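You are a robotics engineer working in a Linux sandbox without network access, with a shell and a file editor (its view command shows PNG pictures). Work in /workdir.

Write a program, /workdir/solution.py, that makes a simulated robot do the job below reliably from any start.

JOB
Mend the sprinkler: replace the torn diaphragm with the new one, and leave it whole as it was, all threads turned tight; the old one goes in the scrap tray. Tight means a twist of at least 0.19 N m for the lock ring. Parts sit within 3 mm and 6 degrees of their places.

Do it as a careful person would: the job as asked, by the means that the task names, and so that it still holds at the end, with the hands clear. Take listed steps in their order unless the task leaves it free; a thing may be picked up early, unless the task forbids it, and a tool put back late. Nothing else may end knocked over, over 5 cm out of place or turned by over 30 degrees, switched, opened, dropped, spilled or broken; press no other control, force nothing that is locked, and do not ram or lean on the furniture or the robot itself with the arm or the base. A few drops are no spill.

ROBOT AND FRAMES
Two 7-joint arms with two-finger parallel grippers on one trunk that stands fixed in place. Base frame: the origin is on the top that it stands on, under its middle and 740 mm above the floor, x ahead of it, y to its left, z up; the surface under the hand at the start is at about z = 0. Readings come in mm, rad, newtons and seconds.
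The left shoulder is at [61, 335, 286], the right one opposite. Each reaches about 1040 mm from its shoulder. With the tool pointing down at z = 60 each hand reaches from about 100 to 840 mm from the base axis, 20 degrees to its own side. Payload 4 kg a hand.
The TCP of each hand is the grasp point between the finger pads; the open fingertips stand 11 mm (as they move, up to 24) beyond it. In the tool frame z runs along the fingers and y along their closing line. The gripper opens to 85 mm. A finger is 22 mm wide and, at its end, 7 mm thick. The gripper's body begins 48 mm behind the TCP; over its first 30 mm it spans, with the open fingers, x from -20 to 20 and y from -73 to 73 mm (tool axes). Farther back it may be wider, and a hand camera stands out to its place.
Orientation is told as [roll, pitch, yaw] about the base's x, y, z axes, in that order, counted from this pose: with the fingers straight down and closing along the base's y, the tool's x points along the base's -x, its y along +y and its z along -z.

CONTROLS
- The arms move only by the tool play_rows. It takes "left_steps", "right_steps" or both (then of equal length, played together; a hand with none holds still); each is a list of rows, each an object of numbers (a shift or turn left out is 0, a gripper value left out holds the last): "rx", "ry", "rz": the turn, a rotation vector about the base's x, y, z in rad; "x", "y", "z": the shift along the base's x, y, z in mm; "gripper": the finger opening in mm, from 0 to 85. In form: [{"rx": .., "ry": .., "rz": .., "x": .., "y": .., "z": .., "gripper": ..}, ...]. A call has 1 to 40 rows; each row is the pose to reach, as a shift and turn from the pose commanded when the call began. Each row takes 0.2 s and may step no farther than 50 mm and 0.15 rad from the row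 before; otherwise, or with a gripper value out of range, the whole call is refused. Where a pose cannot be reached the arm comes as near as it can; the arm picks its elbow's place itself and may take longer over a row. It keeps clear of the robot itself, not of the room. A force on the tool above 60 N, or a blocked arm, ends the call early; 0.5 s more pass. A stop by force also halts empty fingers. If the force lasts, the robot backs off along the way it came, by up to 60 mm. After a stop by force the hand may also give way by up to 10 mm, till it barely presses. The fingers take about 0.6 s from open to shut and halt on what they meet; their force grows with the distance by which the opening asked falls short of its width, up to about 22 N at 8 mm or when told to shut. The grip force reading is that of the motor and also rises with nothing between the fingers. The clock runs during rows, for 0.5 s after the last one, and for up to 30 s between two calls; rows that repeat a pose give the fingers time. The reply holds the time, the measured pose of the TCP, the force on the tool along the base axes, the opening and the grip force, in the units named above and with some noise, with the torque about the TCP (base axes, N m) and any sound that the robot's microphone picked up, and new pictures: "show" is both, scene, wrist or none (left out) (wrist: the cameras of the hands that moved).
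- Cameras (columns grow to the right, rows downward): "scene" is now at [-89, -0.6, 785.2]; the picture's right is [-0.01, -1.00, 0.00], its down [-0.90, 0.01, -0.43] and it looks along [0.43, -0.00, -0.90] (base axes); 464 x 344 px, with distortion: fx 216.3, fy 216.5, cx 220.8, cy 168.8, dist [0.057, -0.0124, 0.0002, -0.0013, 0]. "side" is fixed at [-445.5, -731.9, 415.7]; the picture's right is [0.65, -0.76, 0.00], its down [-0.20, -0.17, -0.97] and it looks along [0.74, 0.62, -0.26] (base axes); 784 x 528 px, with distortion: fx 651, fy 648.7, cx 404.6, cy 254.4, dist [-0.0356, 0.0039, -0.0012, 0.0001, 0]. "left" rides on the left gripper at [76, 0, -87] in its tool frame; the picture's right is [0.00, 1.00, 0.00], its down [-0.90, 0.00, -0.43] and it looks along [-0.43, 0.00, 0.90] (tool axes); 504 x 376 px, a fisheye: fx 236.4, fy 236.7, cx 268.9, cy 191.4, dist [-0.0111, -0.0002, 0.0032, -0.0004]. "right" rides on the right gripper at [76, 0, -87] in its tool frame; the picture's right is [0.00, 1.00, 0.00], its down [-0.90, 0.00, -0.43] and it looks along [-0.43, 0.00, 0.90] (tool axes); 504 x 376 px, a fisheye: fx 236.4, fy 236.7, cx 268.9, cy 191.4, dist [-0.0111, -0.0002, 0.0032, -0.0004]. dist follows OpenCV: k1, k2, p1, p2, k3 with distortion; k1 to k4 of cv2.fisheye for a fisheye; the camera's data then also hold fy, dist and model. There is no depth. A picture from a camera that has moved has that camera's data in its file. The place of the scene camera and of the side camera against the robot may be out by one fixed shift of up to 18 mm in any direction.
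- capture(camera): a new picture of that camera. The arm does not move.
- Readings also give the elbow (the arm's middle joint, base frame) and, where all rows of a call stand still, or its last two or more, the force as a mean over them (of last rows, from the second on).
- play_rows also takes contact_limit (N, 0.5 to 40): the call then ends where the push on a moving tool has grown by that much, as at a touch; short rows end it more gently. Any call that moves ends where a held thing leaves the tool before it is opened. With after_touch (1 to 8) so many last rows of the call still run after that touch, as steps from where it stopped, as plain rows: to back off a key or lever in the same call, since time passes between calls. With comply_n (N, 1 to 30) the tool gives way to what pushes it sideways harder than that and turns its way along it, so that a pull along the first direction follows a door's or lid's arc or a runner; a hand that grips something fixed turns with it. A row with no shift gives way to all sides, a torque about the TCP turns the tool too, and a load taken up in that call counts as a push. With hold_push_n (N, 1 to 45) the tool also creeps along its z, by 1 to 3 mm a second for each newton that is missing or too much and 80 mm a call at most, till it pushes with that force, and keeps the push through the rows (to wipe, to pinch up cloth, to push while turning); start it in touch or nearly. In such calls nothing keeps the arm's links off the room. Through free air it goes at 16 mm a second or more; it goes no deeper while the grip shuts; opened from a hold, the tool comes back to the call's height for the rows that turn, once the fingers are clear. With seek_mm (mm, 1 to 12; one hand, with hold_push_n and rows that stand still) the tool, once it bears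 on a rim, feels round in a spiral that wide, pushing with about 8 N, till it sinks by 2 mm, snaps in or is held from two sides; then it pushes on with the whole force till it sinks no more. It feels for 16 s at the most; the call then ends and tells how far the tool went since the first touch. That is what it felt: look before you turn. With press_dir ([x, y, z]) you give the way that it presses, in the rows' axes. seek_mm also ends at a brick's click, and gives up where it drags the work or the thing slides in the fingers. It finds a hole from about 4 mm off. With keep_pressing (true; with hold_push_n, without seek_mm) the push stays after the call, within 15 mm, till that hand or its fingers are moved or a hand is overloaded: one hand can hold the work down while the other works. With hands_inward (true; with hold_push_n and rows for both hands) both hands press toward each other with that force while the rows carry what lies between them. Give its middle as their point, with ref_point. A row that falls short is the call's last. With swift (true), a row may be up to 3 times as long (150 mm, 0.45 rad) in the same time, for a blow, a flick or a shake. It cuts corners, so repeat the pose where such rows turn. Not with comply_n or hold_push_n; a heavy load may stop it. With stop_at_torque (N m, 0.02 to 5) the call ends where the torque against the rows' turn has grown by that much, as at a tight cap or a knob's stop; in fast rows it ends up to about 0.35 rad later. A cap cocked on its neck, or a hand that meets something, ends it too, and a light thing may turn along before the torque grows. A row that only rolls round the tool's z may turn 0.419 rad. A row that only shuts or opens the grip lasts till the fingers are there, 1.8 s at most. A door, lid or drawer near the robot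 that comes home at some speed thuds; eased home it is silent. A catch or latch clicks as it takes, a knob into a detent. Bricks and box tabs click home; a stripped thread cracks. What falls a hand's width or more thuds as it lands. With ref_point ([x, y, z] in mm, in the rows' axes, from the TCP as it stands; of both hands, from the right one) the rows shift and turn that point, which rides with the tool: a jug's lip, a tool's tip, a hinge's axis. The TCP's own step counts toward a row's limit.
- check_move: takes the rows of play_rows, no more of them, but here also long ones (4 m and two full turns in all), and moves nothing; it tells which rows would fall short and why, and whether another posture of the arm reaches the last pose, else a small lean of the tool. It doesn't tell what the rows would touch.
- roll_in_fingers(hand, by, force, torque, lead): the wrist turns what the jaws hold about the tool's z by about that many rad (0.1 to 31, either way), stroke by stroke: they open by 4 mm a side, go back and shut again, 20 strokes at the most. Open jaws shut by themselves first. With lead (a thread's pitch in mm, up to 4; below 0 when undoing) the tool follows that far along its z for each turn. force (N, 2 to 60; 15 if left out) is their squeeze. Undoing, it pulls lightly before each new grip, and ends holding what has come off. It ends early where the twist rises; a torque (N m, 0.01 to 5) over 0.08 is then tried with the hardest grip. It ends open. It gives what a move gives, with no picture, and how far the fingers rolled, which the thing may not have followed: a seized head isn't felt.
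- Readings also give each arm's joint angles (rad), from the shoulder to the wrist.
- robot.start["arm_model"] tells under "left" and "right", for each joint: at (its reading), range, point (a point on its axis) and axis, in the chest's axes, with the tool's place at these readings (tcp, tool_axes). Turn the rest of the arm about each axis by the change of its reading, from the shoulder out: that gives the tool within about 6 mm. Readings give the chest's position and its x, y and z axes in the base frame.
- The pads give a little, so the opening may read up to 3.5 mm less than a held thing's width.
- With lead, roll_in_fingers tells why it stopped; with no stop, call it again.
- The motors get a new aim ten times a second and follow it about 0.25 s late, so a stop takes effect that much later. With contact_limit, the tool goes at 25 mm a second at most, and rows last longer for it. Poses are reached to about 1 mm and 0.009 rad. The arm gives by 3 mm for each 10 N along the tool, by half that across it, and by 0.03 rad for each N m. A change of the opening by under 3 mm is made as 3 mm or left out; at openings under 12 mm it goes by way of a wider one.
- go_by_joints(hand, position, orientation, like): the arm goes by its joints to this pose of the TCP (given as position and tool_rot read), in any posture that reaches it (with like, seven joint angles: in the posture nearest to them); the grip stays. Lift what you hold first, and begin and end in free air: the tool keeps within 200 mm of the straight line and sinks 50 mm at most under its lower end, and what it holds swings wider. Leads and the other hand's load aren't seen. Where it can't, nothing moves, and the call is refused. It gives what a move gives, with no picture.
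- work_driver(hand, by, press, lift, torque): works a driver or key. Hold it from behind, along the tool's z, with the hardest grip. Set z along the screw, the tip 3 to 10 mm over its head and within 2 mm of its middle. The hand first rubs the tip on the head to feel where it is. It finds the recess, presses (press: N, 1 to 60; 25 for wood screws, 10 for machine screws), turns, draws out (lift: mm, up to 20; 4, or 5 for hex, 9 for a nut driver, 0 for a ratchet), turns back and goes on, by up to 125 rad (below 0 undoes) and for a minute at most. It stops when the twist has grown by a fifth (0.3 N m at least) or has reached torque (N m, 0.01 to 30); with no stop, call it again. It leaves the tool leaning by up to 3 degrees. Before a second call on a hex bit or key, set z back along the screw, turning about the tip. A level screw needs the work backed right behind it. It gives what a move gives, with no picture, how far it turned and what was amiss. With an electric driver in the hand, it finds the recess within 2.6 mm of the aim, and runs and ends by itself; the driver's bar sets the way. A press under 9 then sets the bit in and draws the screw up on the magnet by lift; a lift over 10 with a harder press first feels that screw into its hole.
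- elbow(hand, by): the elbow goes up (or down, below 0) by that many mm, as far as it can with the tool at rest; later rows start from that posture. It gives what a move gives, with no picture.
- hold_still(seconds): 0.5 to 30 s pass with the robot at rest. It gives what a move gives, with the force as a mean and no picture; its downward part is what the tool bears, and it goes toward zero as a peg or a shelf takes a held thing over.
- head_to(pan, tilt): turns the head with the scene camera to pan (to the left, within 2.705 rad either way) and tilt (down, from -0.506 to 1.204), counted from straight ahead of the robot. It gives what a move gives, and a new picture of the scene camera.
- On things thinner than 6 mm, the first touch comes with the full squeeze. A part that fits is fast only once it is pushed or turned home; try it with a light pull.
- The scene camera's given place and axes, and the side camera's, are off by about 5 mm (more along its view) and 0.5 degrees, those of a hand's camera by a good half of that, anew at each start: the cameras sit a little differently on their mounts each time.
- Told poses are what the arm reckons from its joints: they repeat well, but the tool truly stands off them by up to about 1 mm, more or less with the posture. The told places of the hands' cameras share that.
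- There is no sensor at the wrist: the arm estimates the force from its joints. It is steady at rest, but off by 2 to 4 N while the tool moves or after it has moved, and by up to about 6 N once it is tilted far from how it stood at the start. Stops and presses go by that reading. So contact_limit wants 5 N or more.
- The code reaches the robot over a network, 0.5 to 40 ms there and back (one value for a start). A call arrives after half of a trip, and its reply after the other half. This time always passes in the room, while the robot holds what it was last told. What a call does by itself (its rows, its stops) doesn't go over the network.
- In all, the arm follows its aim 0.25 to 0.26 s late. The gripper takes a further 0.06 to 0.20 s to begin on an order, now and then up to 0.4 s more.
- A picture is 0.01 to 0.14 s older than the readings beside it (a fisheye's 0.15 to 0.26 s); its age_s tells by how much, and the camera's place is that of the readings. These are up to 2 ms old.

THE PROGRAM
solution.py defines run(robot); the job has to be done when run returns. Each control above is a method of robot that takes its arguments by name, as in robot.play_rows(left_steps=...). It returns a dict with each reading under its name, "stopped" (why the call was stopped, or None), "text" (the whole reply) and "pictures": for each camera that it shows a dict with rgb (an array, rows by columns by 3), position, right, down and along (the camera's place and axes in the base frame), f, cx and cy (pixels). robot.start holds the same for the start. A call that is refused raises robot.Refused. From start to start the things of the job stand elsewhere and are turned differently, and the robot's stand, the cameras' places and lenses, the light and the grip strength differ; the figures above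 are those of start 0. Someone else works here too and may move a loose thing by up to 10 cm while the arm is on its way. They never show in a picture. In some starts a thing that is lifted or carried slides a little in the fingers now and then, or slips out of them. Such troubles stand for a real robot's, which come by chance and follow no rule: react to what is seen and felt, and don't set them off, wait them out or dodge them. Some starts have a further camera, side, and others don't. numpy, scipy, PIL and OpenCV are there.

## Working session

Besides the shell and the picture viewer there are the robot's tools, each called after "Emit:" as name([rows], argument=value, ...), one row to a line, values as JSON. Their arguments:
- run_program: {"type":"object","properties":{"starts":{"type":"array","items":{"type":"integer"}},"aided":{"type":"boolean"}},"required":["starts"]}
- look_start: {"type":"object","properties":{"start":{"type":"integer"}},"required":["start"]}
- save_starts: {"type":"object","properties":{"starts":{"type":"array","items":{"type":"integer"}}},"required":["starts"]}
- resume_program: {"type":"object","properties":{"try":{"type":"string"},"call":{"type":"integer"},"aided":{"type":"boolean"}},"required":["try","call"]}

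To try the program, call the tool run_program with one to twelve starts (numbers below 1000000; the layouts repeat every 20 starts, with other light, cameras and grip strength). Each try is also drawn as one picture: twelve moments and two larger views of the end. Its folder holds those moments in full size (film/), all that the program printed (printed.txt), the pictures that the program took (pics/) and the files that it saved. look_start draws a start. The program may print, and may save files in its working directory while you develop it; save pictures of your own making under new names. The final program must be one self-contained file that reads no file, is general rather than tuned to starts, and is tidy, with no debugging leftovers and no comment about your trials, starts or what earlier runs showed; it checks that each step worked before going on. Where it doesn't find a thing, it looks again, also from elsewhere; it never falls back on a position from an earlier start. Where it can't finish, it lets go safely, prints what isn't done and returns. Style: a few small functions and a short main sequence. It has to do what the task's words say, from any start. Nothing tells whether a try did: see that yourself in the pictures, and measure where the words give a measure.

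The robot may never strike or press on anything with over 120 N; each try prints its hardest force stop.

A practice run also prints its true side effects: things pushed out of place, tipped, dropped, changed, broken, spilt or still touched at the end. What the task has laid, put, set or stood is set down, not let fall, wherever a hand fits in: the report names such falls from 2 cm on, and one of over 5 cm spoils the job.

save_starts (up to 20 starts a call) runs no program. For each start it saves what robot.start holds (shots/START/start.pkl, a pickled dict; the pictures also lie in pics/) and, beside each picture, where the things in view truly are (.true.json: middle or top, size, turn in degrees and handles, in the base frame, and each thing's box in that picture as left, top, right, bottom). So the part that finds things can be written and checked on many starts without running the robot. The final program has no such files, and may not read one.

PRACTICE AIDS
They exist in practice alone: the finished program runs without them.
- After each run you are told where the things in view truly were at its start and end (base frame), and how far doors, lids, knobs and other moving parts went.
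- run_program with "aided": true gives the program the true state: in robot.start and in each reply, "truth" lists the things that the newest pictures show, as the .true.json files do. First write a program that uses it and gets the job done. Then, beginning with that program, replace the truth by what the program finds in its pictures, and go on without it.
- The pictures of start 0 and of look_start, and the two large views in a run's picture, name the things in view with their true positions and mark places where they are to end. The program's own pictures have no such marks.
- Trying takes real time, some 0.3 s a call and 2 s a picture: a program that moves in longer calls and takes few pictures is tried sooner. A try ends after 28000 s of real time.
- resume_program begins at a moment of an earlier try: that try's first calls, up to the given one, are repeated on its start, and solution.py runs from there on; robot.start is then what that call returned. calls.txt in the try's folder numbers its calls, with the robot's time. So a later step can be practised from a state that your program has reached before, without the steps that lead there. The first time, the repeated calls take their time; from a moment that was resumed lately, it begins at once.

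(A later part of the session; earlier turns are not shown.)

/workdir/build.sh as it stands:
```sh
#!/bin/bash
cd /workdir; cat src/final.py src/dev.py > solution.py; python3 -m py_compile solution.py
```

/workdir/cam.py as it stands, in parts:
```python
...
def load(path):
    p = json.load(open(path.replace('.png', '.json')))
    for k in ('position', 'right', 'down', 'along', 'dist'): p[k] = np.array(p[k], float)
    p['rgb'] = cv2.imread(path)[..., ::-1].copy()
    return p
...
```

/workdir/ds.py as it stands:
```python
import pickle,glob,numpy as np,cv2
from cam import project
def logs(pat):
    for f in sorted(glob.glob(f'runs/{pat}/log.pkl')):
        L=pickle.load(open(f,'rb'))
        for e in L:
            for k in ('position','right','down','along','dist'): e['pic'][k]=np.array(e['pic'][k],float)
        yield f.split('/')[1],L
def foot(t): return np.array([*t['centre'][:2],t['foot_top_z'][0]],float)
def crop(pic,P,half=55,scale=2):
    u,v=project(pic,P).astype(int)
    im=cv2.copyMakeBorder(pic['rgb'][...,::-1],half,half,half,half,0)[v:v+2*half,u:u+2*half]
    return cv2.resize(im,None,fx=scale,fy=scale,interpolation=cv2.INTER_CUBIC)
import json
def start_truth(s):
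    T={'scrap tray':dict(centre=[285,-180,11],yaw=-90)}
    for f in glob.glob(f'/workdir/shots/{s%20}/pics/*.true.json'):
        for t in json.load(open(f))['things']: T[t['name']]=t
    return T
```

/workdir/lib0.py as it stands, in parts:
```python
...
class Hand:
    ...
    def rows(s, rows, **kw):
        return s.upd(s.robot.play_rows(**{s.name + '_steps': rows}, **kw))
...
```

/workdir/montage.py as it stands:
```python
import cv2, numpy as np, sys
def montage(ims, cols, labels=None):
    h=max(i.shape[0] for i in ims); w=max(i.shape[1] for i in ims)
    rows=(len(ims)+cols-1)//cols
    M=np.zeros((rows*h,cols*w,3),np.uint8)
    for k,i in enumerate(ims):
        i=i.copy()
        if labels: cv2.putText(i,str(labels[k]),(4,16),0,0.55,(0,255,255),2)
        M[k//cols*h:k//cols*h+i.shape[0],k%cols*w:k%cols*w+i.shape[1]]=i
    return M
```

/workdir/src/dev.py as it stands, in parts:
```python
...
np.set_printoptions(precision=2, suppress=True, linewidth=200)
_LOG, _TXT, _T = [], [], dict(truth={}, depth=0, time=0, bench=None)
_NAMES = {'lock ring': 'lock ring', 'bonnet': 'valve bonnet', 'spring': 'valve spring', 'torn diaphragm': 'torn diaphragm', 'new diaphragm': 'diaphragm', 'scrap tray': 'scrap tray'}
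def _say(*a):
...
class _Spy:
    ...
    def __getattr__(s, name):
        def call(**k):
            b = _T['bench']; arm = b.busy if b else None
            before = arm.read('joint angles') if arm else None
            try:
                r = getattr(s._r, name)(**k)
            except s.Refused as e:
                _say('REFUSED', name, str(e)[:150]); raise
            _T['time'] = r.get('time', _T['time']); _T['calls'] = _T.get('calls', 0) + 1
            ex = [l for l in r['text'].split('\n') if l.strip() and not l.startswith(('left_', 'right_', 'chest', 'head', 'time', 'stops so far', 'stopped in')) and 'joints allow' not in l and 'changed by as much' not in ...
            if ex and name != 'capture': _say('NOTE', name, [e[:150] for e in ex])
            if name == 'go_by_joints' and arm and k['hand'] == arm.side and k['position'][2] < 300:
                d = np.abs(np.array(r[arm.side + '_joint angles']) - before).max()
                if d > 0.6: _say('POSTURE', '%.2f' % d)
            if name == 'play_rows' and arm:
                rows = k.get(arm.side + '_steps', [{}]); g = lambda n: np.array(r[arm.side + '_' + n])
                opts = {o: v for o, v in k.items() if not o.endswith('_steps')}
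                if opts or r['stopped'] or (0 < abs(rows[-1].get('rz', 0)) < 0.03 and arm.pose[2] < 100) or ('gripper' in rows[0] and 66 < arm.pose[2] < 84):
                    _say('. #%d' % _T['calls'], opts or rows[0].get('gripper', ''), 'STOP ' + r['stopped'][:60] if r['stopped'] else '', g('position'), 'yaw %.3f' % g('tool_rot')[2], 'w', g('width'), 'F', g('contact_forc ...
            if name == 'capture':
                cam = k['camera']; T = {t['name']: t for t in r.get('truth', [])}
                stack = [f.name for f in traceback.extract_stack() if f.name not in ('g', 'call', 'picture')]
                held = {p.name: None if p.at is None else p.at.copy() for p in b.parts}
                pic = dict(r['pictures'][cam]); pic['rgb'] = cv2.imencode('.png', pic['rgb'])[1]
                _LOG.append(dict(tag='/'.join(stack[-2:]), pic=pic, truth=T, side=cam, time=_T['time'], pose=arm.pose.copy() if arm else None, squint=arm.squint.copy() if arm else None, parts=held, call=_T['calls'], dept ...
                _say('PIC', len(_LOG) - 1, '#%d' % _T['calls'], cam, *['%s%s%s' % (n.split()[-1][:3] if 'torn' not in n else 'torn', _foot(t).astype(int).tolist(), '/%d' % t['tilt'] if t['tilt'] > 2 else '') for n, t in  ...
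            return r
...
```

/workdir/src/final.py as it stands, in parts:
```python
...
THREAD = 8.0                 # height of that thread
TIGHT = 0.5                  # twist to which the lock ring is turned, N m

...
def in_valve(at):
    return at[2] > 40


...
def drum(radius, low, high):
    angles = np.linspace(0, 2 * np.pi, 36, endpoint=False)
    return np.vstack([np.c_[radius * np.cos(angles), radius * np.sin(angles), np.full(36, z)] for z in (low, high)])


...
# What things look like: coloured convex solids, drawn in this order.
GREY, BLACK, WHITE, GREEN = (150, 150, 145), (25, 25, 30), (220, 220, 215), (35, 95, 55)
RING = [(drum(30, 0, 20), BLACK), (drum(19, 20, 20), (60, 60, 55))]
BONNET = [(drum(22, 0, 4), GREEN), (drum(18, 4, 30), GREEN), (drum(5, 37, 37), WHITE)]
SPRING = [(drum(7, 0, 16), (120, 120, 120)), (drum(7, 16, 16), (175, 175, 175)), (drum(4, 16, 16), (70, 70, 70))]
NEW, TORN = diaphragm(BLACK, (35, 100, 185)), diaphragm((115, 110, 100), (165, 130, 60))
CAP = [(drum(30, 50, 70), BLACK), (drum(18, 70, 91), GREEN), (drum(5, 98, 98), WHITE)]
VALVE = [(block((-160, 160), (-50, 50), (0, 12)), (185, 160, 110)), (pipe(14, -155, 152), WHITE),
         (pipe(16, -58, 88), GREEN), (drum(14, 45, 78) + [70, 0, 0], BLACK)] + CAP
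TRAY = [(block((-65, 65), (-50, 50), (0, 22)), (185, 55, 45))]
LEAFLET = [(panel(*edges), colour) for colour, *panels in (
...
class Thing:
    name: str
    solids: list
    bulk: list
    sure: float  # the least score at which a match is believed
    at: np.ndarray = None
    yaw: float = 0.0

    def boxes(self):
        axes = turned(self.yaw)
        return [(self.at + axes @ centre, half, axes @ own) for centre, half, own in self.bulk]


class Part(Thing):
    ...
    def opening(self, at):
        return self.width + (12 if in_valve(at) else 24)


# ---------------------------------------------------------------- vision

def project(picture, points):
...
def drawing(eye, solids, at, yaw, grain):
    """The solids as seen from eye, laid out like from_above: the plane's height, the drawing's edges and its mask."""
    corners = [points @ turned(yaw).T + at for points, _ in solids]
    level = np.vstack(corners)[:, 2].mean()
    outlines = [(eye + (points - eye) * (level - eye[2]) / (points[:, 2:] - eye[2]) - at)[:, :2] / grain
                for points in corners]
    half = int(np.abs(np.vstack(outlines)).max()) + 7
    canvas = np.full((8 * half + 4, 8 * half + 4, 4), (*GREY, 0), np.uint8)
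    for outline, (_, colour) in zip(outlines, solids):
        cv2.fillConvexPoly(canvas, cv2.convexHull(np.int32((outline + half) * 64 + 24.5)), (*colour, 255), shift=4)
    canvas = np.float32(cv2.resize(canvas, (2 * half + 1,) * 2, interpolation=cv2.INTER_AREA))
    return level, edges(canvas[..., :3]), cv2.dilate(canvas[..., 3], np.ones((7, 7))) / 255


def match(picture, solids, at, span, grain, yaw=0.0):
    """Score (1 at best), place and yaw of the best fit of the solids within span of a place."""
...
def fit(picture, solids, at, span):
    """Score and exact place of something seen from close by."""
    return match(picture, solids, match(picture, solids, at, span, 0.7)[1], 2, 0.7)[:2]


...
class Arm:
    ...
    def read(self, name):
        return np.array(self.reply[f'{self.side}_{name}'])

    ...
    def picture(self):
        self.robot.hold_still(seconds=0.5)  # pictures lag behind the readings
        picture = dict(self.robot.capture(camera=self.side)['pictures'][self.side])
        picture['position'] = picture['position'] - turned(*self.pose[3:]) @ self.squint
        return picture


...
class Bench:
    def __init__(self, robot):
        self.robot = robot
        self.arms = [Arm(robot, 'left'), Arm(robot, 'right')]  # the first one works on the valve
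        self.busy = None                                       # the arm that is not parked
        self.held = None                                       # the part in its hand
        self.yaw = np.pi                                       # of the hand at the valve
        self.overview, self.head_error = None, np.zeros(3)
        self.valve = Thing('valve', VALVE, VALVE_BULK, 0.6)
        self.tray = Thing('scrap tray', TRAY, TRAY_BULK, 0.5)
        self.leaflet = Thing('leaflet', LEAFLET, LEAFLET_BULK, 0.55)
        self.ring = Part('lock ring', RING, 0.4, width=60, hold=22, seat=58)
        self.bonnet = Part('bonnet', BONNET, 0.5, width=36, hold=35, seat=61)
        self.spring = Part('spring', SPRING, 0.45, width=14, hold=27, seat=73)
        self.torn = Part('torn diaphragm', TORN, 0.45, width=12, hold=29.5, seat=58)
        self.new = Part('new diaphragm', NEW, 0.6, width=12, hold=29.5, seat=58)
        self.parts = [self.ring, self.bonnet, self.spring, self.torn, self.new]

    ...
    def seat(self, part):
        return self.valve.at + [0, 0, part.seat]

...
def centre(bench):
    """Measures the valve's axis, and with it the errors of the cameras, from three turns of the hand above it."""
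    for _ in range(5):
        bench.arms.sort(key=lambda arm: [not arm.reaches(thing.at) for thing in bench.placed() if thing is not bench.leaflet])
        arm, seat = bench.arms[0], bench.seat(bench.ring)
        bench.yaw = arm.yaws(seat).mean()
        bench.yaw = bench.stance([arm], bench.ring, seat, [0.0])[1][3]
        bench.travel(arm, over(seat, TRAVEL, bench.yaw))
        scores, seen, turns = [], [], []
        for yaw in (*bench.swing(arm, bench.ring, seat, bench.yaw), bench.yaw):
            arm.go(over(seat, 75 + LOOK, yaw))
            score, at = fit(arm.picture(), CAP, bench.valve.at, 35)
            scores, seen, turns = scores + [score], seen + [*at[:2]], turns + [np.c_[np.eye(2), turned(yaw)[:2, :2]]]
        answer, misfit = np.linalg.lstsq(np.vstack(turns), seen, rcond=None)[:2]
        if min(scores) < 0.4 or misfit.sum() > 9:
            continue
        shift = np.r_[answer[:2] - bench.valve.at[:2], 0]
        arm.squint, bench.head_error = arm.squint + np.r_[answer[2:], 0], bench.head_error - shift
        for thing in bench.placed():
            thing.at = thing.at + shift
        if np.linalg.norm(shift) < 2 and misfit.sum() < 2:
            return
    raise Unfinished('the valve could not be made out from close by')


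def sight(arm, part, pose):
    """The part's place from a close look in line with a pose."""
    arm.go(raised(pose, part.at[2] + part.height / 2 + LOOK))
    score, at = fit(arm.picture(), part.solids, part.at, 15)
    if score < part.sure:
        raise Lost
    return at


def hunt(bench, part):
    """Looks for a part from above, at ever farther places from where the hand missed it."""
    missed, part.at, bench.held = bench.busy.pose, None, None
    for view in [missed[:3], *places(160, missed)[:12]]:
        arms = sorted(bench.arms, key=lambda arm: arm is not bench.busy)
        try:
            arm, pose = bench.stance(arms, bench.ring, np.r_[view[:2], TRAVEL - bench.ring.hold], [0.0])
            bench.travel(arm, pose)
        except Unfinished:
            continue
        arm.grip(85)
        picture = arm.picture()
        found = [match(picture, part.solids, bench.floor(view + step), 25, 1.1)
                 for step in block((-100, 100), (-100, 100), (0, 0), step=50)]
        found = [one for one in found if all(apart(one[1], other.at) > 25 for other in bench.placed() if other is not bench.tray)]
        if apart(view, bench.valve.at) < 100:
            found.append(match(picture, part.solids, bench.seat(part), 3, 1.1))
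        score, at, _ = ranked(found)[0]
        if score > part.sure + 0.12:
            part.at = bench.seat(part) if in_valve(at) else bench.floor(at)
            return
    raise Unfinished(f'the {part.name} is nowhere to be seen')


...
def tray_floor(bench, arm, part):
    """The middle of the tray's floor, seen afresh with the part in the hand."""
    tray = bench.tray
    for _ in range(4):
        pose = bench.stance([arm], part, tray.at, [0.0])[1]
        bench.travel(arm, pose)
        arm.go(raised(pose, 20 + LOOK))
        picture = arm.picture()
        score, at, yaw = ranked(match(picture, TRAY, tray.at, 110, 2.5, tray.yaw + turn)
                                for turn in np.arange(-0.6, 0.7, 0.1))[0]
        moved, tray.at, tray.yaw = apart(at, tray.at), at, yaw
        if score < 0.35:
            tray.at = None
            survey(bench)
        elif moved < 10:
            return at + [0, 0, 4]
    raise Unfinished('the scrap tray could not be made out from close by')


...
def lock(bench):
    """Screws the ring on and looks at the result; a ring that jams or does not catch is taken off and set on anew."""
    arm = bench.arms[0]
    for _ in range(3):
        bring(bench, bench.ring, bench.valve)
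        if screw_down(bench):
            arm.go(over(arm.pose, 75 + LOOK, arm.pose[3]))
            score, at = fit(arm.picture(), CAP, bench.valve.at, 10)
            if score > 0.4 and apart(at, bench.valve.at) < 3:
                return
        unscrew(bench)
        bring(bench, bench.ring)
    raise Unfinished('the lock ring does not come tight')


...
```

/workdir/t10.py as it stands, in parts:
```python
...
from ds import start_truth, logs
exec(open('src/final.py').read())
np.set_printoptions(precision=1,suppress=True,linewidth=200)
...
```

```bash
cd /workdir && cut -c1-170 runs/019_start1/trace.txt | head -120
```

```text
  17.9 survey 
  20.0   PIC 0 #7 scene dia[171, -133, 0] bon[260, 120, 61] rin[260, 120, 50]
  20.0   = search (0.77,[282.82 130.24   0.  ],4.71)
  20.0   = search (0.75,[409.76 -69.6    0.  ],1.56)
  20.0   = search (0.70,[637.08 228.73   0.  ],4.74)
  20.0   = search (0.93,[ 192.6  -121.75    0.  ],0.00)
  20.0 centre 
  20.0   = door [280.   120.   165.     2.11   0.     0.  ]
  37.4   = swing (0.61,3.61)
  41.1   PIC 1 #14 left dia[171, -133, 0] bon[260, 120, 61] rin[260, 120, 50] tra[385, -80, 0]
  41.1   = fit (0.72,[256.93 122.02   0.  ])
  47.1   PIC 2 #17 left dia[171, -133, 0] bon[260, 120, 61] rin[260, 120, 50] tra[385, -80, 0]
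  47.1   = fit (0.67,[260.59 118.83   0.  ])
  50.9   PIC 3 #20 left dia[171, -133, 0] bon[260, 120, 61] rin[260, 120, 50] tra[385, -80, 0]
  50.9   = fit (0.68,[257.6  118.82   0.  ])
  53.2   = swing (0.53,3.53)
  56.9   PIC 4 #26 left dia[171, -133, 0] bon[260, 120, 61] rin[260, 120, 50] tra[385, -80, 0]
  56.9   = fit (0.69,[258.53 120.82   0.  ])
  62.9   PIC 5 #29 left dia[171, -133, 0] bon[260, 120, 61] rin[260, 120, 50] tra[385, -80, 0]
  62.9   = fit (0.68,[258.68 120.7    0.  ])
  66.7   PIC 6 #32 left dia[171, -133, 0] bon[260, 120, 61] rin[260, 120, 50] tra[385, -80, 0]
  66.7   = fit (0.66,[259.01 120.36   0.  ])
  66.7 unscrew 
  66.7   = swing (0.53,3.53)
  73.8   . #38 {'contact_limit': 10}  [258.9 120.8  72.1] yaw 2.033 w 72.4 F [2.5 1.4 0.7] Tz 0.03
  78.1   . #40 0.0  [259.6 119.9  72.9] yaw 0.529 w 59.6 F [ 3.2 -1.5  2.4] Tz 0.06
  84.2   . #42 {'contact_limit': 8} STOP stopped in row 3 (left hand): the force on the tool changed  [261.2 120.5  74.2] yaw -2.752 w 59.2 F [ 4.9  0.9 -0.3] Tz -0.01
  84.9   . #43   [261.2 120.5  74.2] yaw -2.749 w 59.2 F [12.2  3.3  1.6] Tz -0.01
  86.6   . #44 72.0  [261.2 120.5  74.1] yaw -2.749 w 72.4 F [ 2.1  1.  -0.3] Tz -0.02
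  93.2   . #46 0.0  [257.6 118.7  74.5] yaw 0.527 w 59.6 F [ 2.8 -1.3  2.7] Tz -0.13
  99.2   . #48 {'contact_limit': 8} STOP stopped in row 3 (left hand): the force on the tool changed  [262.  120.7  75.7] yaw -2.752 w 59.6 F [ 2.1 -0.8  0.8] Tz -0.01
 100.0   . #49   [262.  120.7  75.7] yaw -2.751 w 59.6 F [8.  0.1 0.7] Tz -0.03
 101.5   . #50 72.0  [262.  120.7  75.7] yaw -2.751 w 71.5 F [ 2.  -0.1  0.4] Tz -0.01
 108.0   . #52 0.0  [259.3 119.8  75.9] yaw 0.531 w 60.1 F [ 2.8 -1.6  2.6] Tz -0.11
 114.2   . #54 {'contact_limit': 8} STOP stopped in row 4 (left hand): the force on the tool changed  [260.4 120.2  77. ] yaw -2.754 w 60.1 F [ 4.1 -0.7 -0.7] Tz -0.09
 114.9   . #55   [260.4 120.2  77. ] yaw -2.752 w 60.1 F [ 7.  -1.8  1.6] Tz -0.08
 116.4   . #56 72.0  [260.4 120.2  77. ] yaw -2.752 w 71.9 F [ 1.2 -0.3  0.1] Tz -0.12
 123.1   . #58 0.0  [258.5 119.4  77.1] yaw 0.530 w 58.7 F [ 2.3 -1.4  2.6] Tz 0.04
 129.4   . #60 {'contact_limit': 8} STOP stopped in row 4 (left hand): the force on the tool changed  [261.2 120.4  78.6] yaw -2.754 w 58.7 F [ 0.6 -0.3  0.6] Tz 0.09
 130.1   . #61   [261.1 120.4  78.6] yaw -2.753 w 58.7 F [4.5 1.1 2.6] Tz 0.07
 131.6   . #62 72.0  [261.1 120.4  78.5] yaw -2.753 w 71.9 F [0.2 0.  0.7] Tz 0.09
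 138.2   . #64 0.0  [259.4 119.8  78. ] yaw 0.529 w 60.1 F [ 2.9 -1.2  0.6] Tz 0.02
 144.3   . #66 {'contact_limit': 8} STOP stopped in row 4 (left hand): the force on the tool changed  [260.5 120.2  79.5] yaw -2.747 w 60.1 F [ 4.2 -0.4 -0.1] Tz -0.13
 145.0   . #67   [260.4 120.2  79.4] yaw -2.755 w 60.1 F [ 9.9 -1.8  0.4] Tz 0.03
 146.6   . #68 72.0  [260.4 120.2  79.4] yaw -2.755 w 71.9 F [1.5 0.5 0.4] Tz 0.02
 152.8   . #70 0.0  [257.5 118.7  79.9] yaw 0.527 w 59.6 F [ 1.7 -3.3  1.5] Tz -0.1
 159.0   . #72 {'contact_limit': 8}  [258.4 121.   86.6] yaw -2.757 w 59.6 F [4.6 0.  1.3] Tz -0.13
 161.3   . #74 72.0  [259.4 120.6  83. ] yaw -2.758 w 71.9 F [ 0.4 -0.6  0.5] Tz 0.06
 161.3 bring  lock ring
 161.3   take  lock ring (left,right)
 170.7     . #80 {'contact_limit': 10}  [258.4 120.4  79.9] yaw 2.032 w 71.9 F [-0.4  1.2  0.7] Tz 0.07
 172.0     . #81 0.0  [259.1 120.8  80.2] yaw 2.033 w 58.7 F [3.  1.8 0. ] Tz 0.04
 174.2   = take (left,0.00)
 174.2   lay_aside  left lock ring (left) 0.00
 174.2     lower  left lock ring [400. 120.   0.] 0.00
 182.8       . #89 {'contact_limit': 6} STOP stopped in row 14 (left hand): the force on the tool changed [400.2 120.3  22.8] yaw 1.988 w 58.7 F [0.9 1.7 2.3] Tz 0.2
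 182.8     = lower 0.80
 182.8     let_go  left lock ring [400. 120.   0.]
 184.1       sight left lock ring [400.2  120.3   22.8    1.99   0.    -0.  ]
 186.0         PIC 7 #93 left dia[171, -133, 0] bon[259, 120, 61] rin[401, 119, 0] tra[385, -80, 0]
 186.0         = fit (0.65,[399.83 119.84   0.  ])
 186.0       = sight [399.83 119.84   0.  ]
 186.0 bring  bonnet
 186.0   take  bonnet (left,right)
 193.8     . #99 {'contact_limit': 10}  [258.6 120.7  95.6] yaw 2.026 w 48.0 F [ 0.7  0.2 -0.2] Tz 0.07
 197.6   = take (left,0.00)
 197.6   lay_aside  left bonnet (left) 0.00
 197.6     lower  left bonnet [400. 220.   0.] 0.00
 206.5       . #108 {'contact_limit': 6} STOP stopped in row 14 (left hand): the force on the tool changed [399.8 219.5  34.6] yaw 2.077 w 35.6 F [-0.7  0.7  1.1] Tz 0.01
 206.5     = lower -0.40
 206.5     let_go  left bonnet [400. 220.   0.]
 207.6       sight left bonnet [399.8  219.5   34.6    2.08  -0.    -0.  ]
 209.5         PIC 8 #112 left dia[171, -133, 0] spr[259, 120, 73] bon[400, 219, 0] rin[401, 119, 0] torn[260, 120, 58] tra[385, -80, 0]
 209.5         = fit (0.80,[399.13 219.83   0.  ])
 209.5       = sight [399.13 219.83   0.  ]
 209.5 bring  spring
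 209.5   take  spring (left,right)
 217.4     . #118 {'contact_limit': 10}  [258.3 120.5 100.1] yaw 2.033 w 25.5 F [ 0.6 -0.5  1. ] Tz 0.19
 220.8   = take (left,0.00)
 220.8   lay_aside  left spring (left) 0.00
 220.8     lower  left spring [380.  40.   0.] 0.00
 229.3       . #127 {'contact_limit': 6} STOP stopped in row 14 (left hand): the force on the tool changed [379.6  39.9  27.1] yaw 1.956 w 14.1 F [0.9 0.6 1. ] Tz 0.09
 229.3     = lower 0.10
 229.3     let_go  left spring [380.  40.   0.]
 230.6       sight left spring [379.6   39.9   27.1    1.96   0.    -0.  ]
 232.5         PIC 9 #131 left dia[171, -133, 0] spr[380, 39, 0] bon[400, 219, 0] rin[401, 119, 0] torn[260, 120, 58] tra[385, -80, 0]
 232.5         = fit (0.52,[381.77  37.4    0.  ])
 232.5       = sight [381.77  37.4    0.  ]
 232.5 bring  torn diaphragm scrap tray
 232.5   take  torn diaphragm (left,right)
 240.2     . #137 {'contact_limit': 10}  [259.  121.1  87.5] yaw 2.026 w 24.0 F [ 1.9  1.1 -1. ] Tz 0.01
 243.5   = take (left,0.00)
 243.5   tray_floor  left torn diaphragm
 249.1     PIC 10 #146 left dia[171, -133, 0] spr[380, 39, 0] bon[400, 219, 0] rin[401, 119, 0] torn[387, -80, 60] tra[385, -80, 0]
 249.1   = tray_floor [383.83 -79.18   4.  ]
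 249.1   lower  left torn diaphragm [383.83 -79.18   4.  ]
 257.3     . #152 {'contact_limit': 6} STOP stopped in row 14 (left hand): the force on the tool changed [383.6 -79.   33.6] yaw 2.840 w 12.3 F [1.4 0.4 1.9] Tz -0.04
 257.3   = lower 0.10
 257.3   let_go  left torn diaphragm [383.83 -79.18   4.  ]
 258.6     sight left torn diaphragm [383.6  -79.    33.6    2.84   0.     0.  ]
 260.5       PIC 11 #156 left dia[171, -133, 0] spr[380, 39, 0] bon[400, 219, 0] rin[401, 119, 0] torn[385, -80, 4] tra[385, -80, 0]
 260.5       = fit (0.13,[383.22 -71.5    4.  ])
 260.5     !! sight Lost 
 260.5   !! let_go Lost 
 260.5   hunt  torn diaphragm
 266.7     PIC 12 #162 left dia[171, -133, 0] spr[380, 39, 0] bon[400, 219, 0] rin[401, 119, 0] torn[385, -80, 4] tra[385, -80, 0]
 273.0     PIC 13 #168 left dia[171, -133, 0] spr[380, 39, 0] bon[400, 219, 0] rin[401, 119, 0] torn[385, -80, 4] tra[385, -80, 0]
 278.0     PIC 14 #174 left dia[171, -133, 0] bon[400, 219, 0] rin[401, 119, 0] torn[385, -80, 4] tra[385, -80, 0]
 283.3     PIC 15 #180 left dia[171, -133, 0] spr[380, 39, 0] bon[400, 219, 0] rin[401, 119, 0] torn[385, -80, 4] tra[385, -80, 0]
 288.2     PIC 16 #186 left dia[171, -133, 0] spr[380, 39, 0] bon[400, 219, 0] rin[401, 119, 0] torn[385, -80, 4] tra[385, -80, 0]
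 294.4     PIC 17 #192 left dia[171, -133, 0] spr[380, 39, 0] bon[400, 219, 0] rin[401, 119, 0] torn[385, -80, 4] tra[385, -80, 0]
 299.5     PIC 18 #198 left dia[171, -133, 0] spr[380, 39, 0] bon[400, 219, 0] rin[401, 119, 0] torn[385, -80, 4] tra[385, -80, 0]
 306.1     PIC 19 #204 left dia[171, -133, 0] spr[380, 39, 0] bon[400, 219, 0] rin[401, 119, 0] torn[385, -80, 4] tra[385, -80, 0]
 313.3     PIC 20 #210 left dia[171, -133, 0] bon[400, 219, 0] rin[401, 119, 0] tra[385, -80, 0]
 320.8     PIC 21 #216 left dia[171, -133, 0] spr[380, 39, 0] bon[400, 219, 0] rin[401, 119, 0] torn[385, -80, 4] tra[385, -80, 0]
 321.7     = door [480.   160.   165.     2.01   0.     0.  ]
 327.9     = door [ 480.   -320.    165.      1.97    0.      0.  ]
 337.4     PIC 22 #227 right dia[171, -133, 0] spr[380, 39, 0] bon[400, 219, 0] rin[401, 119, 0] torn[385, -80, 4] tra[385, -80, 0]
 344.4     PIC 23 #233 right dia[171, -133, 0] spr[380, 39, 0] bon[400, 219, 0] rin[401, 119, 0] torn[385, -80, 4] tra[385, -80, 0]
 344.4   !! hunt Unfinished the torn diaphragm is nowhere to be seen
```

```bash
cd /workdir && sed -n '38,50p;70,76p' runs/019_start1/calls.txt | cut -c1-260; cat > dl.py <<'E'
import pickle,glob,numpy as np,cv2
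from ds import foot,crop,start_truth
def logs(pat):
    for f in sorted(glob.glob(f'/workdir/runs/{pat}/log2.pkl')):
        L=pickle.load(open(f,'rb'))
        for e in L:
            e['pic']['rgb']=cv2.imdecode(e['pic']['rgb'],1)
            for k in ('position','right','down','along','dist'): e['pic'][k]=np.array(e['pic'][k],float)
            if e['squint'] is not None and e['side']!='scene':
                y=e['pose'][3]; e['pic']['position']=e['pic']['position']-np.array([[np.cos(y),-np.sin(y),0],[np.sin(y),np.cos(y),0],[0,0,1]])@e['squint']
        yield f.split('/')[3],L
E
python3 - <<'E'
from dl import *
from montage import montage
ims=[]
for n,L in logs('019*'):
    ims+= [L[k]['pic']['rgb'][...,::-1] for k in (9,10,11)]
cv2.imwrite('v/a.png',montage(ims,3))
E
```

```text
38 73.8 s play_rows
39 76.5 s play_rows
40 78.1 s play_rows
41 83.0 s play_rows
42 84.2 s play_rows
43 84.9 s play_rows
44 86.6 s play_rows
45 91.5 s play_rows
46 93.2 s play_rows
47 98.1 s play_rows
48 99.2 s play_rows
49 100.0 s play_rows
50 101.5 s play_rows
70 152.8 s play_rows
71 157.7 s play_rows
72 159.0 s play_rows
73 159.8 s play_rows
74 161.3 s play_rows
75 162.2 s play_rows
76 165.0 s play_rows
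```

View /workdir/v/a.png

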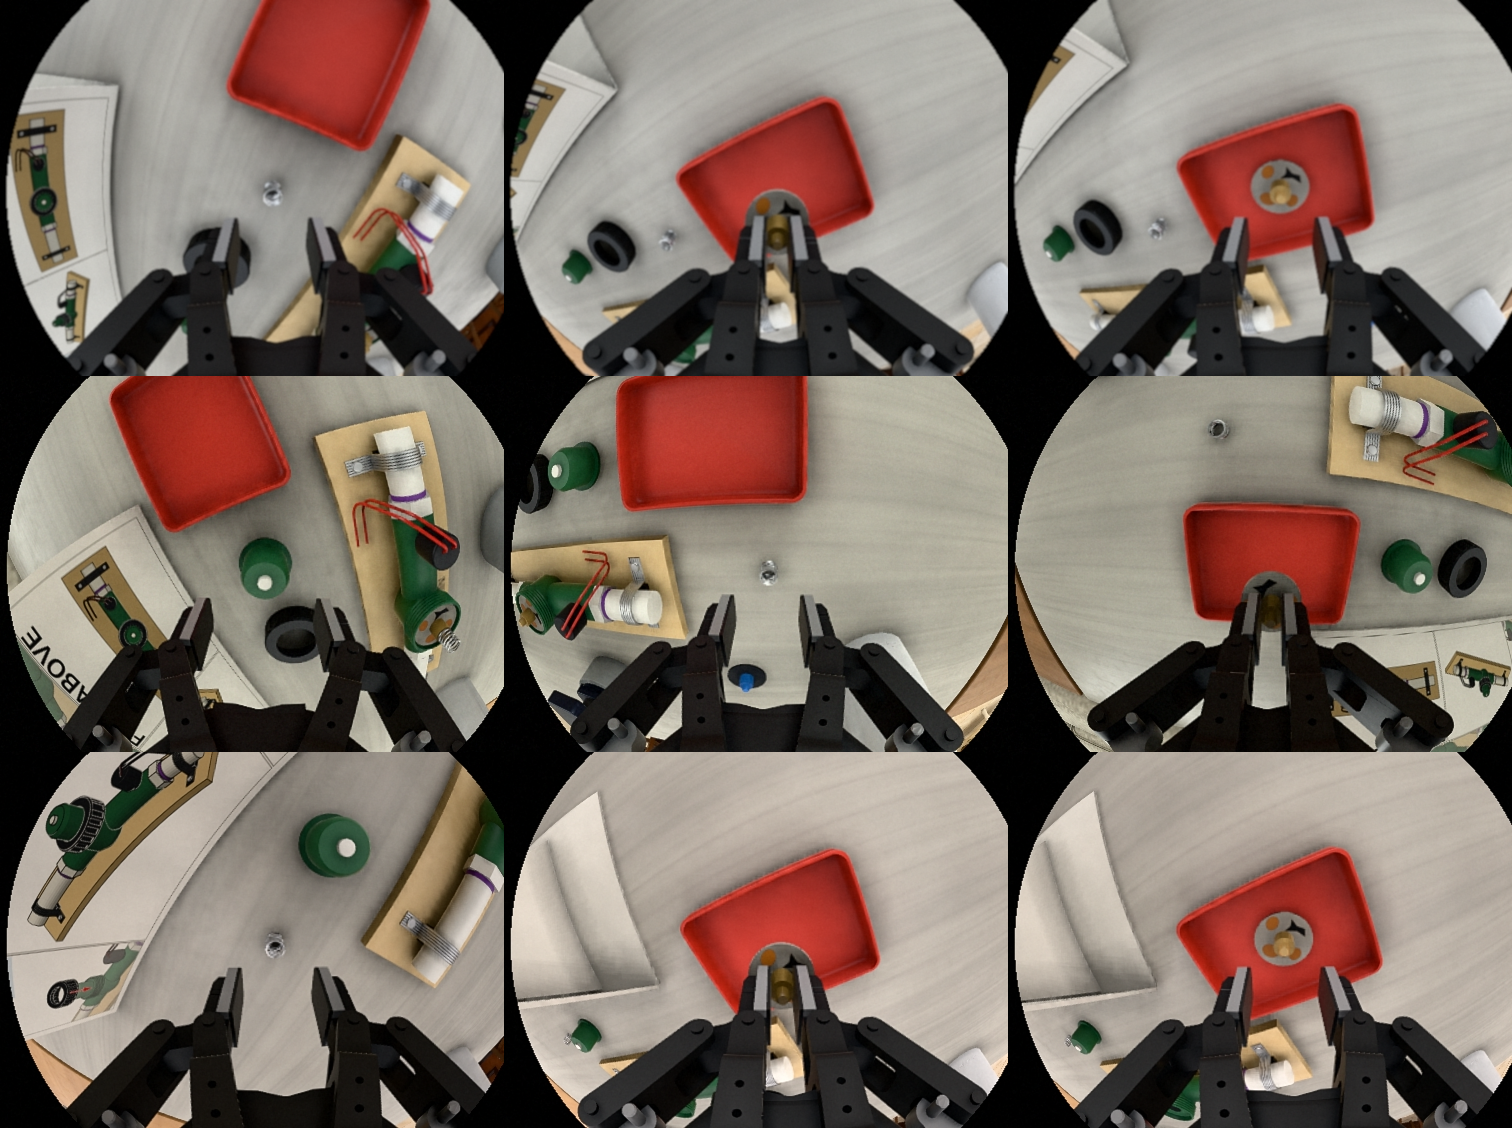

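```bash
cd /workdir && python3 - <<'E'
import ds,dl,cv2,numpy as np
from montage import montage
ims=[];lab=[]
for n,L in ds.logs('01[78]*'):
    got=set()
    for e in L:
        if e['tag']=='left' and e['part'] in e['truth'] and e['part'] in('valve spring','diaphragm'):
            f=ds.foot(e['truth'][e['part']]); key=(e['part'],f[2]>40)
            if key in got or key==('diaphragm',False): continue
            got.add(key)
            h=22 if key==('valve spring',False) else 55
            ims.append((key,ds.crop(e['pic'],f+[0,0,8],h,66/h)))
ims.sort(key=lambda a:a[0])
cv2.imwrite('v/a.png',montage([i for k,i in ims],11))
E
```

```text
(no output)
```

View /workdir/v/a.png

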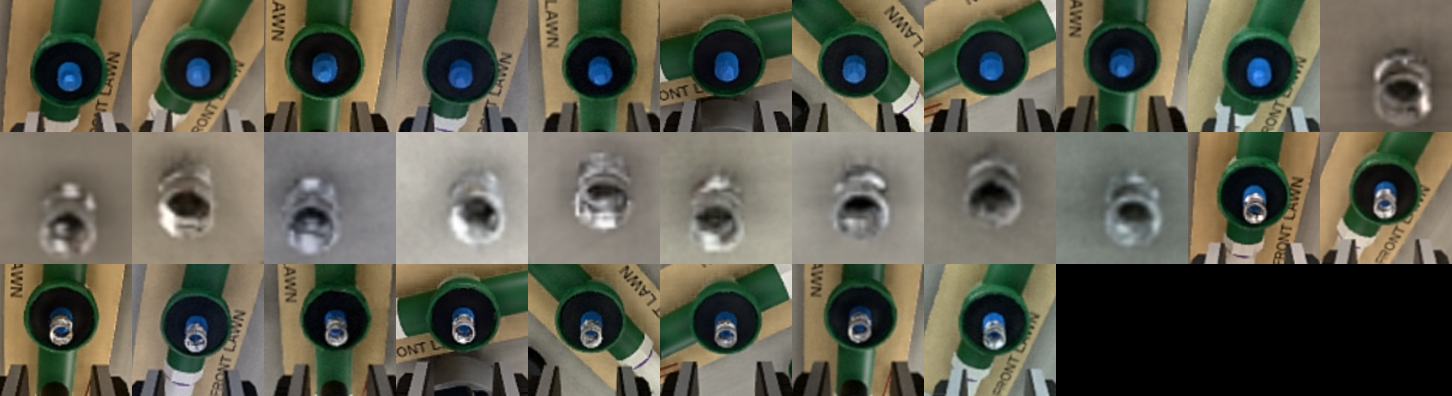

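```bash
cd /workdir && cat > t11.py <<'E'
import ds,dl,collections
src=open('src/final.py').read()
src=src.replace("(*GREY, 0)","(*G[0], 0)")
G=[None]
exec(src)
np.set_printoptions(precision=2,suppress=True,linewidth=200)
S={'lock ring':(RING,58),'valve bonnet':(BONNET,61),'valve spring':(SPRING,73),'diaphragm':(NEW,58)}
R=collections.defaultdict(list)
for n,L in ds.logs('01[78]*'):
    if n.endswith('18'): continue
    v=np.r_[ds.start_truth(int(n.split('start')[1]))['lock ring']['centre'][:2],0.]
    for e in L:
        if e['tag'] in('left','free') and e['part'] in e['truth'] and ds.foot(e['truth'][e['part']])[2]>40:
            for k,(sol,z) in S.items():
                for gn,g in (('grey',GREY),('black',BLACK),('green',GREEN)):
                    G[0]=g
                    s,at=fit(e['pic'],sol,v+[0,0,z],6)
                    R[k,gn,e['part']].append(s)
for k in S:
    for gn in ('grey','black','green'):
        print('%-13s %-6s'%(k,gn),*['%s%s %.2f-%.2f |'%('*' if p==k else '',p[-6:],min(R[k,gn,p]),max(R[k,gn,p])) for p in S])
for n,L in dl.logs('019*'):
    e=[e for e in L if e['tag']=='let_go/sight'][-1]; f=ds.foot(e['truth']['torn diaphragm'])
    G[0]=(185,55,45); print(n,fit(e['pic'],TORN,f,15),f)
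E
python3 t11.py
```

```text
lock ring     grey   *k ring 0.31-0.57 | bonnet 0.09-0.29 | spring 0.06-0.15 | phragm 0.07-0.15 |
lock ring     black  *k ring 0.16-0.26 | bonnet 0.25-0.29 | spring 0.06-0.20 | phragm 0.05-0.16 |
lock ring     green  *k ring 0.18-0.32 | bonnet 0.09-0.14 | spring 0.04-0.11 | phragm 0.04-0.08 |
valve bonnet  grey   k ring 0.31-0.41 | *bonnet 0.40-0.61 | spring 0.18-0.27 | phragm 0.11-0.34 |
valve bonnet  black  k ring 0.57-0.71 | *bonnet 0.45-0.63 | spring 0.14-0.24 | phragm 0.07-0.17 |
valve bonnet  green  k ring 0.61-0.73 | *bonnet 0.62-0.74 | spring 0.21-0.33 | phragm 0.11-0.25 |
valve spring  grey   k ring 0.23-0.29 | bonnet 0.21-0.28 | *spring 0.33-0.58 | phragm 0.13-0.24 |
valve spring  black  k ring 0.14-0.19 | bonnet 0.15-0.21 | *spring 0.68-0.75 | phragm 0.12-0.49 |
valve spring  green  k ring 0.14-0.20 | bonnet 0.17-0.23 | *spring 0.63-0.71 | phragm 0.12-0.35 |
diaphragm     grey   k ring 0.10-0.27 | bonnet 0.13-0.21 | spring 0.14-0.28 | *phragm 0.27-0.47 |
diaphragm     black  k ring 0.04-0.24 | bonnet 0.03-0.26 | spring 0.16-0.24 | *phragm 0.35-0.50 |
diaphragm     green  k ring 0.07-0.14 | bonnet 0.04-0.19 | spring 0.10-0.24 | *phragm 0.42-0.57 |
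019_start1 (0.5709489583969116, array([383.01, -78.27,   4.  ])) [385. -80.   4.]
019_start2 (0.514582097530365, array([ 287.3 , -180.49,    4.  ])) [ 287. -181.    4.]
019_start9 (0.5379658937454224, array([ 435.39, -130.75,    4.  ])) [ 435. -131.    4.]
```

```bash
cd /workdir && python3 - <<'E'
s=open('src/final.py').read()
def rep(a,b):
    global s
    assert s.count(a)==1,(s.count(a),a)
    s=s.replace(a,b)
rep("GREY, BLACK, WHITE, GREEN = (150, 150, 145), (25, 25, 30), (220, 220, 215), (35, 95, 55)",
    "GREY, BLACK, WHITE = (150, 150, 145), (25, 25, 30), (220, 220, 215)\nGREEN, RED, WOOD = (35, 95, 55), (185, 55, 45), (185, 160, 110)")
rep("(0, 12)), (185, 160, 110))","(0, 12)), WOOD)")
rep("(0, 22)), (185, 55, 45))","(0, 22)), RED)")
rep("    canvas = np.full((8 * half + 4, 8 * half + 4, 4), (*GREY, 0), np.uint8)",
    "    ground = GREEN if in_valve(at) else {4: RED, 12: WOOD}.get(at[2], GREY)\n    canvas = np.full((8 * half + 4, 8 * half + 4, 4), (*ground, 0), np.uint8)")
rep("TIGHT = 0.5 ","SEEN = 0.35                  # the least score of a match where a thing is expected\nTIGHT = 0.5 ")
rep("# the least score at which a match is believed","# the least score of a match that comes from a search")
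rep("RING, 0.4,","RING, 0.5,"); rep("BONNET, 0.5,","BONNET, 0.6,"); rep("SPRING, 0.45,","SPRING, 0.6,"); rep("TORN, 0.45,","TORN, 0.45,"); rep("NEW, 0.6,","NEW, 0.68,")
rep("""    if score < part.sure:
        raise Lost""","""    if score < SEEN:
        raise Lost""")
rep("score > part.sure + 0.12","score > part.sure")
rep("min(scores) < 0.4","min(scores) < SEEN"); rep("score < 0.35:","score < SEEN:"); rep("score > 0.4 and","score > SEEN and")
rep("""    score, at = fit(arm.picture(), part.solids, part.at, 15)""","""    score, at = fit(arm.picture(), part.looks(part.at), part.at, 15)""")
rep("found.append(match(picture, part.solids, bench.seat(part), 3, 1.1))","found.append(match(picture, part.looks(bench.seat(part)), bench.seat(part), 3, 1.1))")
rep("""        return self.width + (12 if in_valve(at) else 24)
""","""        return self.width + (12 if in_valve(at) else 24)

    def looks(self, at):
        return RING_ON_VALVE if self.solids is RING and in_valve(at) else self.solids
""")
rep("VALVE = [(block","RING_ON_VALVE = [(drum(36, 0, 0), WOOD), RING[0], (drum(18, 20, 33), GREEN), (drum(5, 40, 40), WHITE)]\nVALVE = [(block")
open('src/final.py','w').write(s)
s=open('src/dev.py').read()
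rep("if opts or r['stopped'] or","if VERBOSE and arm.pose[2] < 100 or opts or r['stopped'] or")
rep("'STOP ' + r['stopped'][:60] if r['stopped'] else ''","'STOP ' + r['stopped'].split(': ')[-1][:22] if r['stopped'] else ''")
rep("opts or rows[0].get('gripper', '')","list(opts.values()) or rows[0].get('gripper', ''), np.array([rows[-1].get(c, 0) for c in ('x', 'y', 'z', 'rz')]) if VERBOSE else ''")
rep("_LOG, _TXT,","VERBOSE = True\n_LOG, _TXT,")
open('src/dev.py','w').write(s)
E
./build.sh; python3 - <<'E'
import ds,collections
exec(open('/workdir/src/final.py').read())
R=collections.defaultdict(list)
for n,L in ds.logs('01[78]*'):
    if n.endswith('18'): continue
    v=np.r_[ds.start_truth(int(n.split('start')[1]))['lock ring']['centre'][:2],0.]
    for e in L:
        if e['tag'] in('left','free') and e['part'] in e['truth'] and ds.foot(e['truth'][e['part']])[2]>40:
            for k,sol in (('a',RING_ON_VALVE),('b',RING_ON_VALVE[1:])):
                R[k,e['part']].append(fit(e['pic'],sol,v+[0,0,58],6)[0])
for k,v in sorted(R.items()): print(k,'%.2f-%.2f'%(min(v),max(v)))
E
```

```text
('a', 'diaphragm') 0.06-0.10
('a', 'lock ring') 0.35-0.50
('a', 'valve bonnet') 0.19-0.26
('a', 'valve spring') 0.08-0.13
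('b', 'diaphragm') 0.03-0.10
('b', 'lock ring') 0.48-0.68
('b', 'valve bonnet') 0.37-0.48
('b', 'valve spring') 0.12-0.20
```

Emit:
run_program(starts=[1,4], aided=true)

```text
start 1: the program ran to its end; ended at 599 s after 372 calls; force stops 0; side effects: none; picture: runs/020_start1/film.png
truly, at the start (base frame, mm): diaphragm middle [171.0, -133.0, 11.0], turned -86.0 degrees; valve bonnet middle [260.0, 120.0, 80.0], turned -90.0 degrees; lock ring middle [260.0, 120.0, 60.0], turned -90.0 degrees; valve scrap top [385.0, -80.0, 4.0], turned -90.0 degrees; leaflet middle [604.0, 216.0, 133.0], turned -87.0 degrees; scrap tray middle [385.0, -80.0, 11.0], turned -90.0 degrees
truly, at the end (base frame, mm): diaphragm middle [259.0, 120.0, 69.0], turned -93.0 degrees; valve bonnet middle [259.0, 120.0, 80.0], turned -75.0 degrees; lock ring middle [260.0, 120.0, 60.0], turned 79.0 degrees; torn diaphragm middle [384.0, -80.0, 15.0], turned -44.0 degrees; valve scrap top [385.0, -80.0, 4.0], turned -90.0 degrees; long divider middle [331.0, -810.0, 24.0], turned -90.0 degrees; long divider middle [298.0, -810.0, 24.0], turned -90.0 degrees; short divider middle [265.0, -810.0, 24.0], turned -90.0 degrees; short divider middle [232.0, -810.0, 24.0], turned -90.0 degrees; slotted block middle [265.0, -810.0, 9.0], turned -90.0 degrees; name plate middle [199.0, -810.0, 25.0], turned -90.0 degrees

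start 4: the program ran to its end; ended at 708 s after 462 calls; force stops 0; side effects: none; picture: runs/020_start4/film.png
truly, at the start (base frame, mm): diaphragm middle [110.0, -22.0, 11.0], turned 39.0 degrees; valve bonnet middle [260.0, 120.0, 80.0], turned -90.0 degrees; lock ring middle [260.0, 120.0, 60.0], turned -90.0 degrees; valve scrap top [342.0, -119.0, 4.0], turned -74.0 degrees; leaflet middle [570.0, 41.0, 133.0], turned -84.0 degrees; scrap tray middle [342.0, -119.0, 11.0], turned -74.0 degrees
truly, at the end (base frame, mm): diaphragm middle [260.0, 119.0, 69.0], turned 119.0 degrees; valve bonnet middle [260.0, 119.0, 80.0], turned -89.0 degrees; lock ring middle [260.0, 120.0, 60.0], turned 39.0 degrees; torn diaphragm middle [341.0, -120.0, 15.0], turned -33.0 degrees; valve scrap top [342.0, -119.0, 4.0], turned -74.0 degrees; long divider middle [331.0, -810.0, 24.0], turned -90.0 degrees; long divider middle [298.0, -810.0, 24.0], turned -90.0 degrees; short divider middle [265.0, -810.0, 24.0], turned -90.0 degrees; short divider middle [232.0, -810.0, 24.0], turned -90.0 degrees; slotted block middle [265.0, -810.0, 9.0], turned -90.0 degrees; name plate middle [199.0, -810.0, 25.0], turned -90.0 degrees
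```

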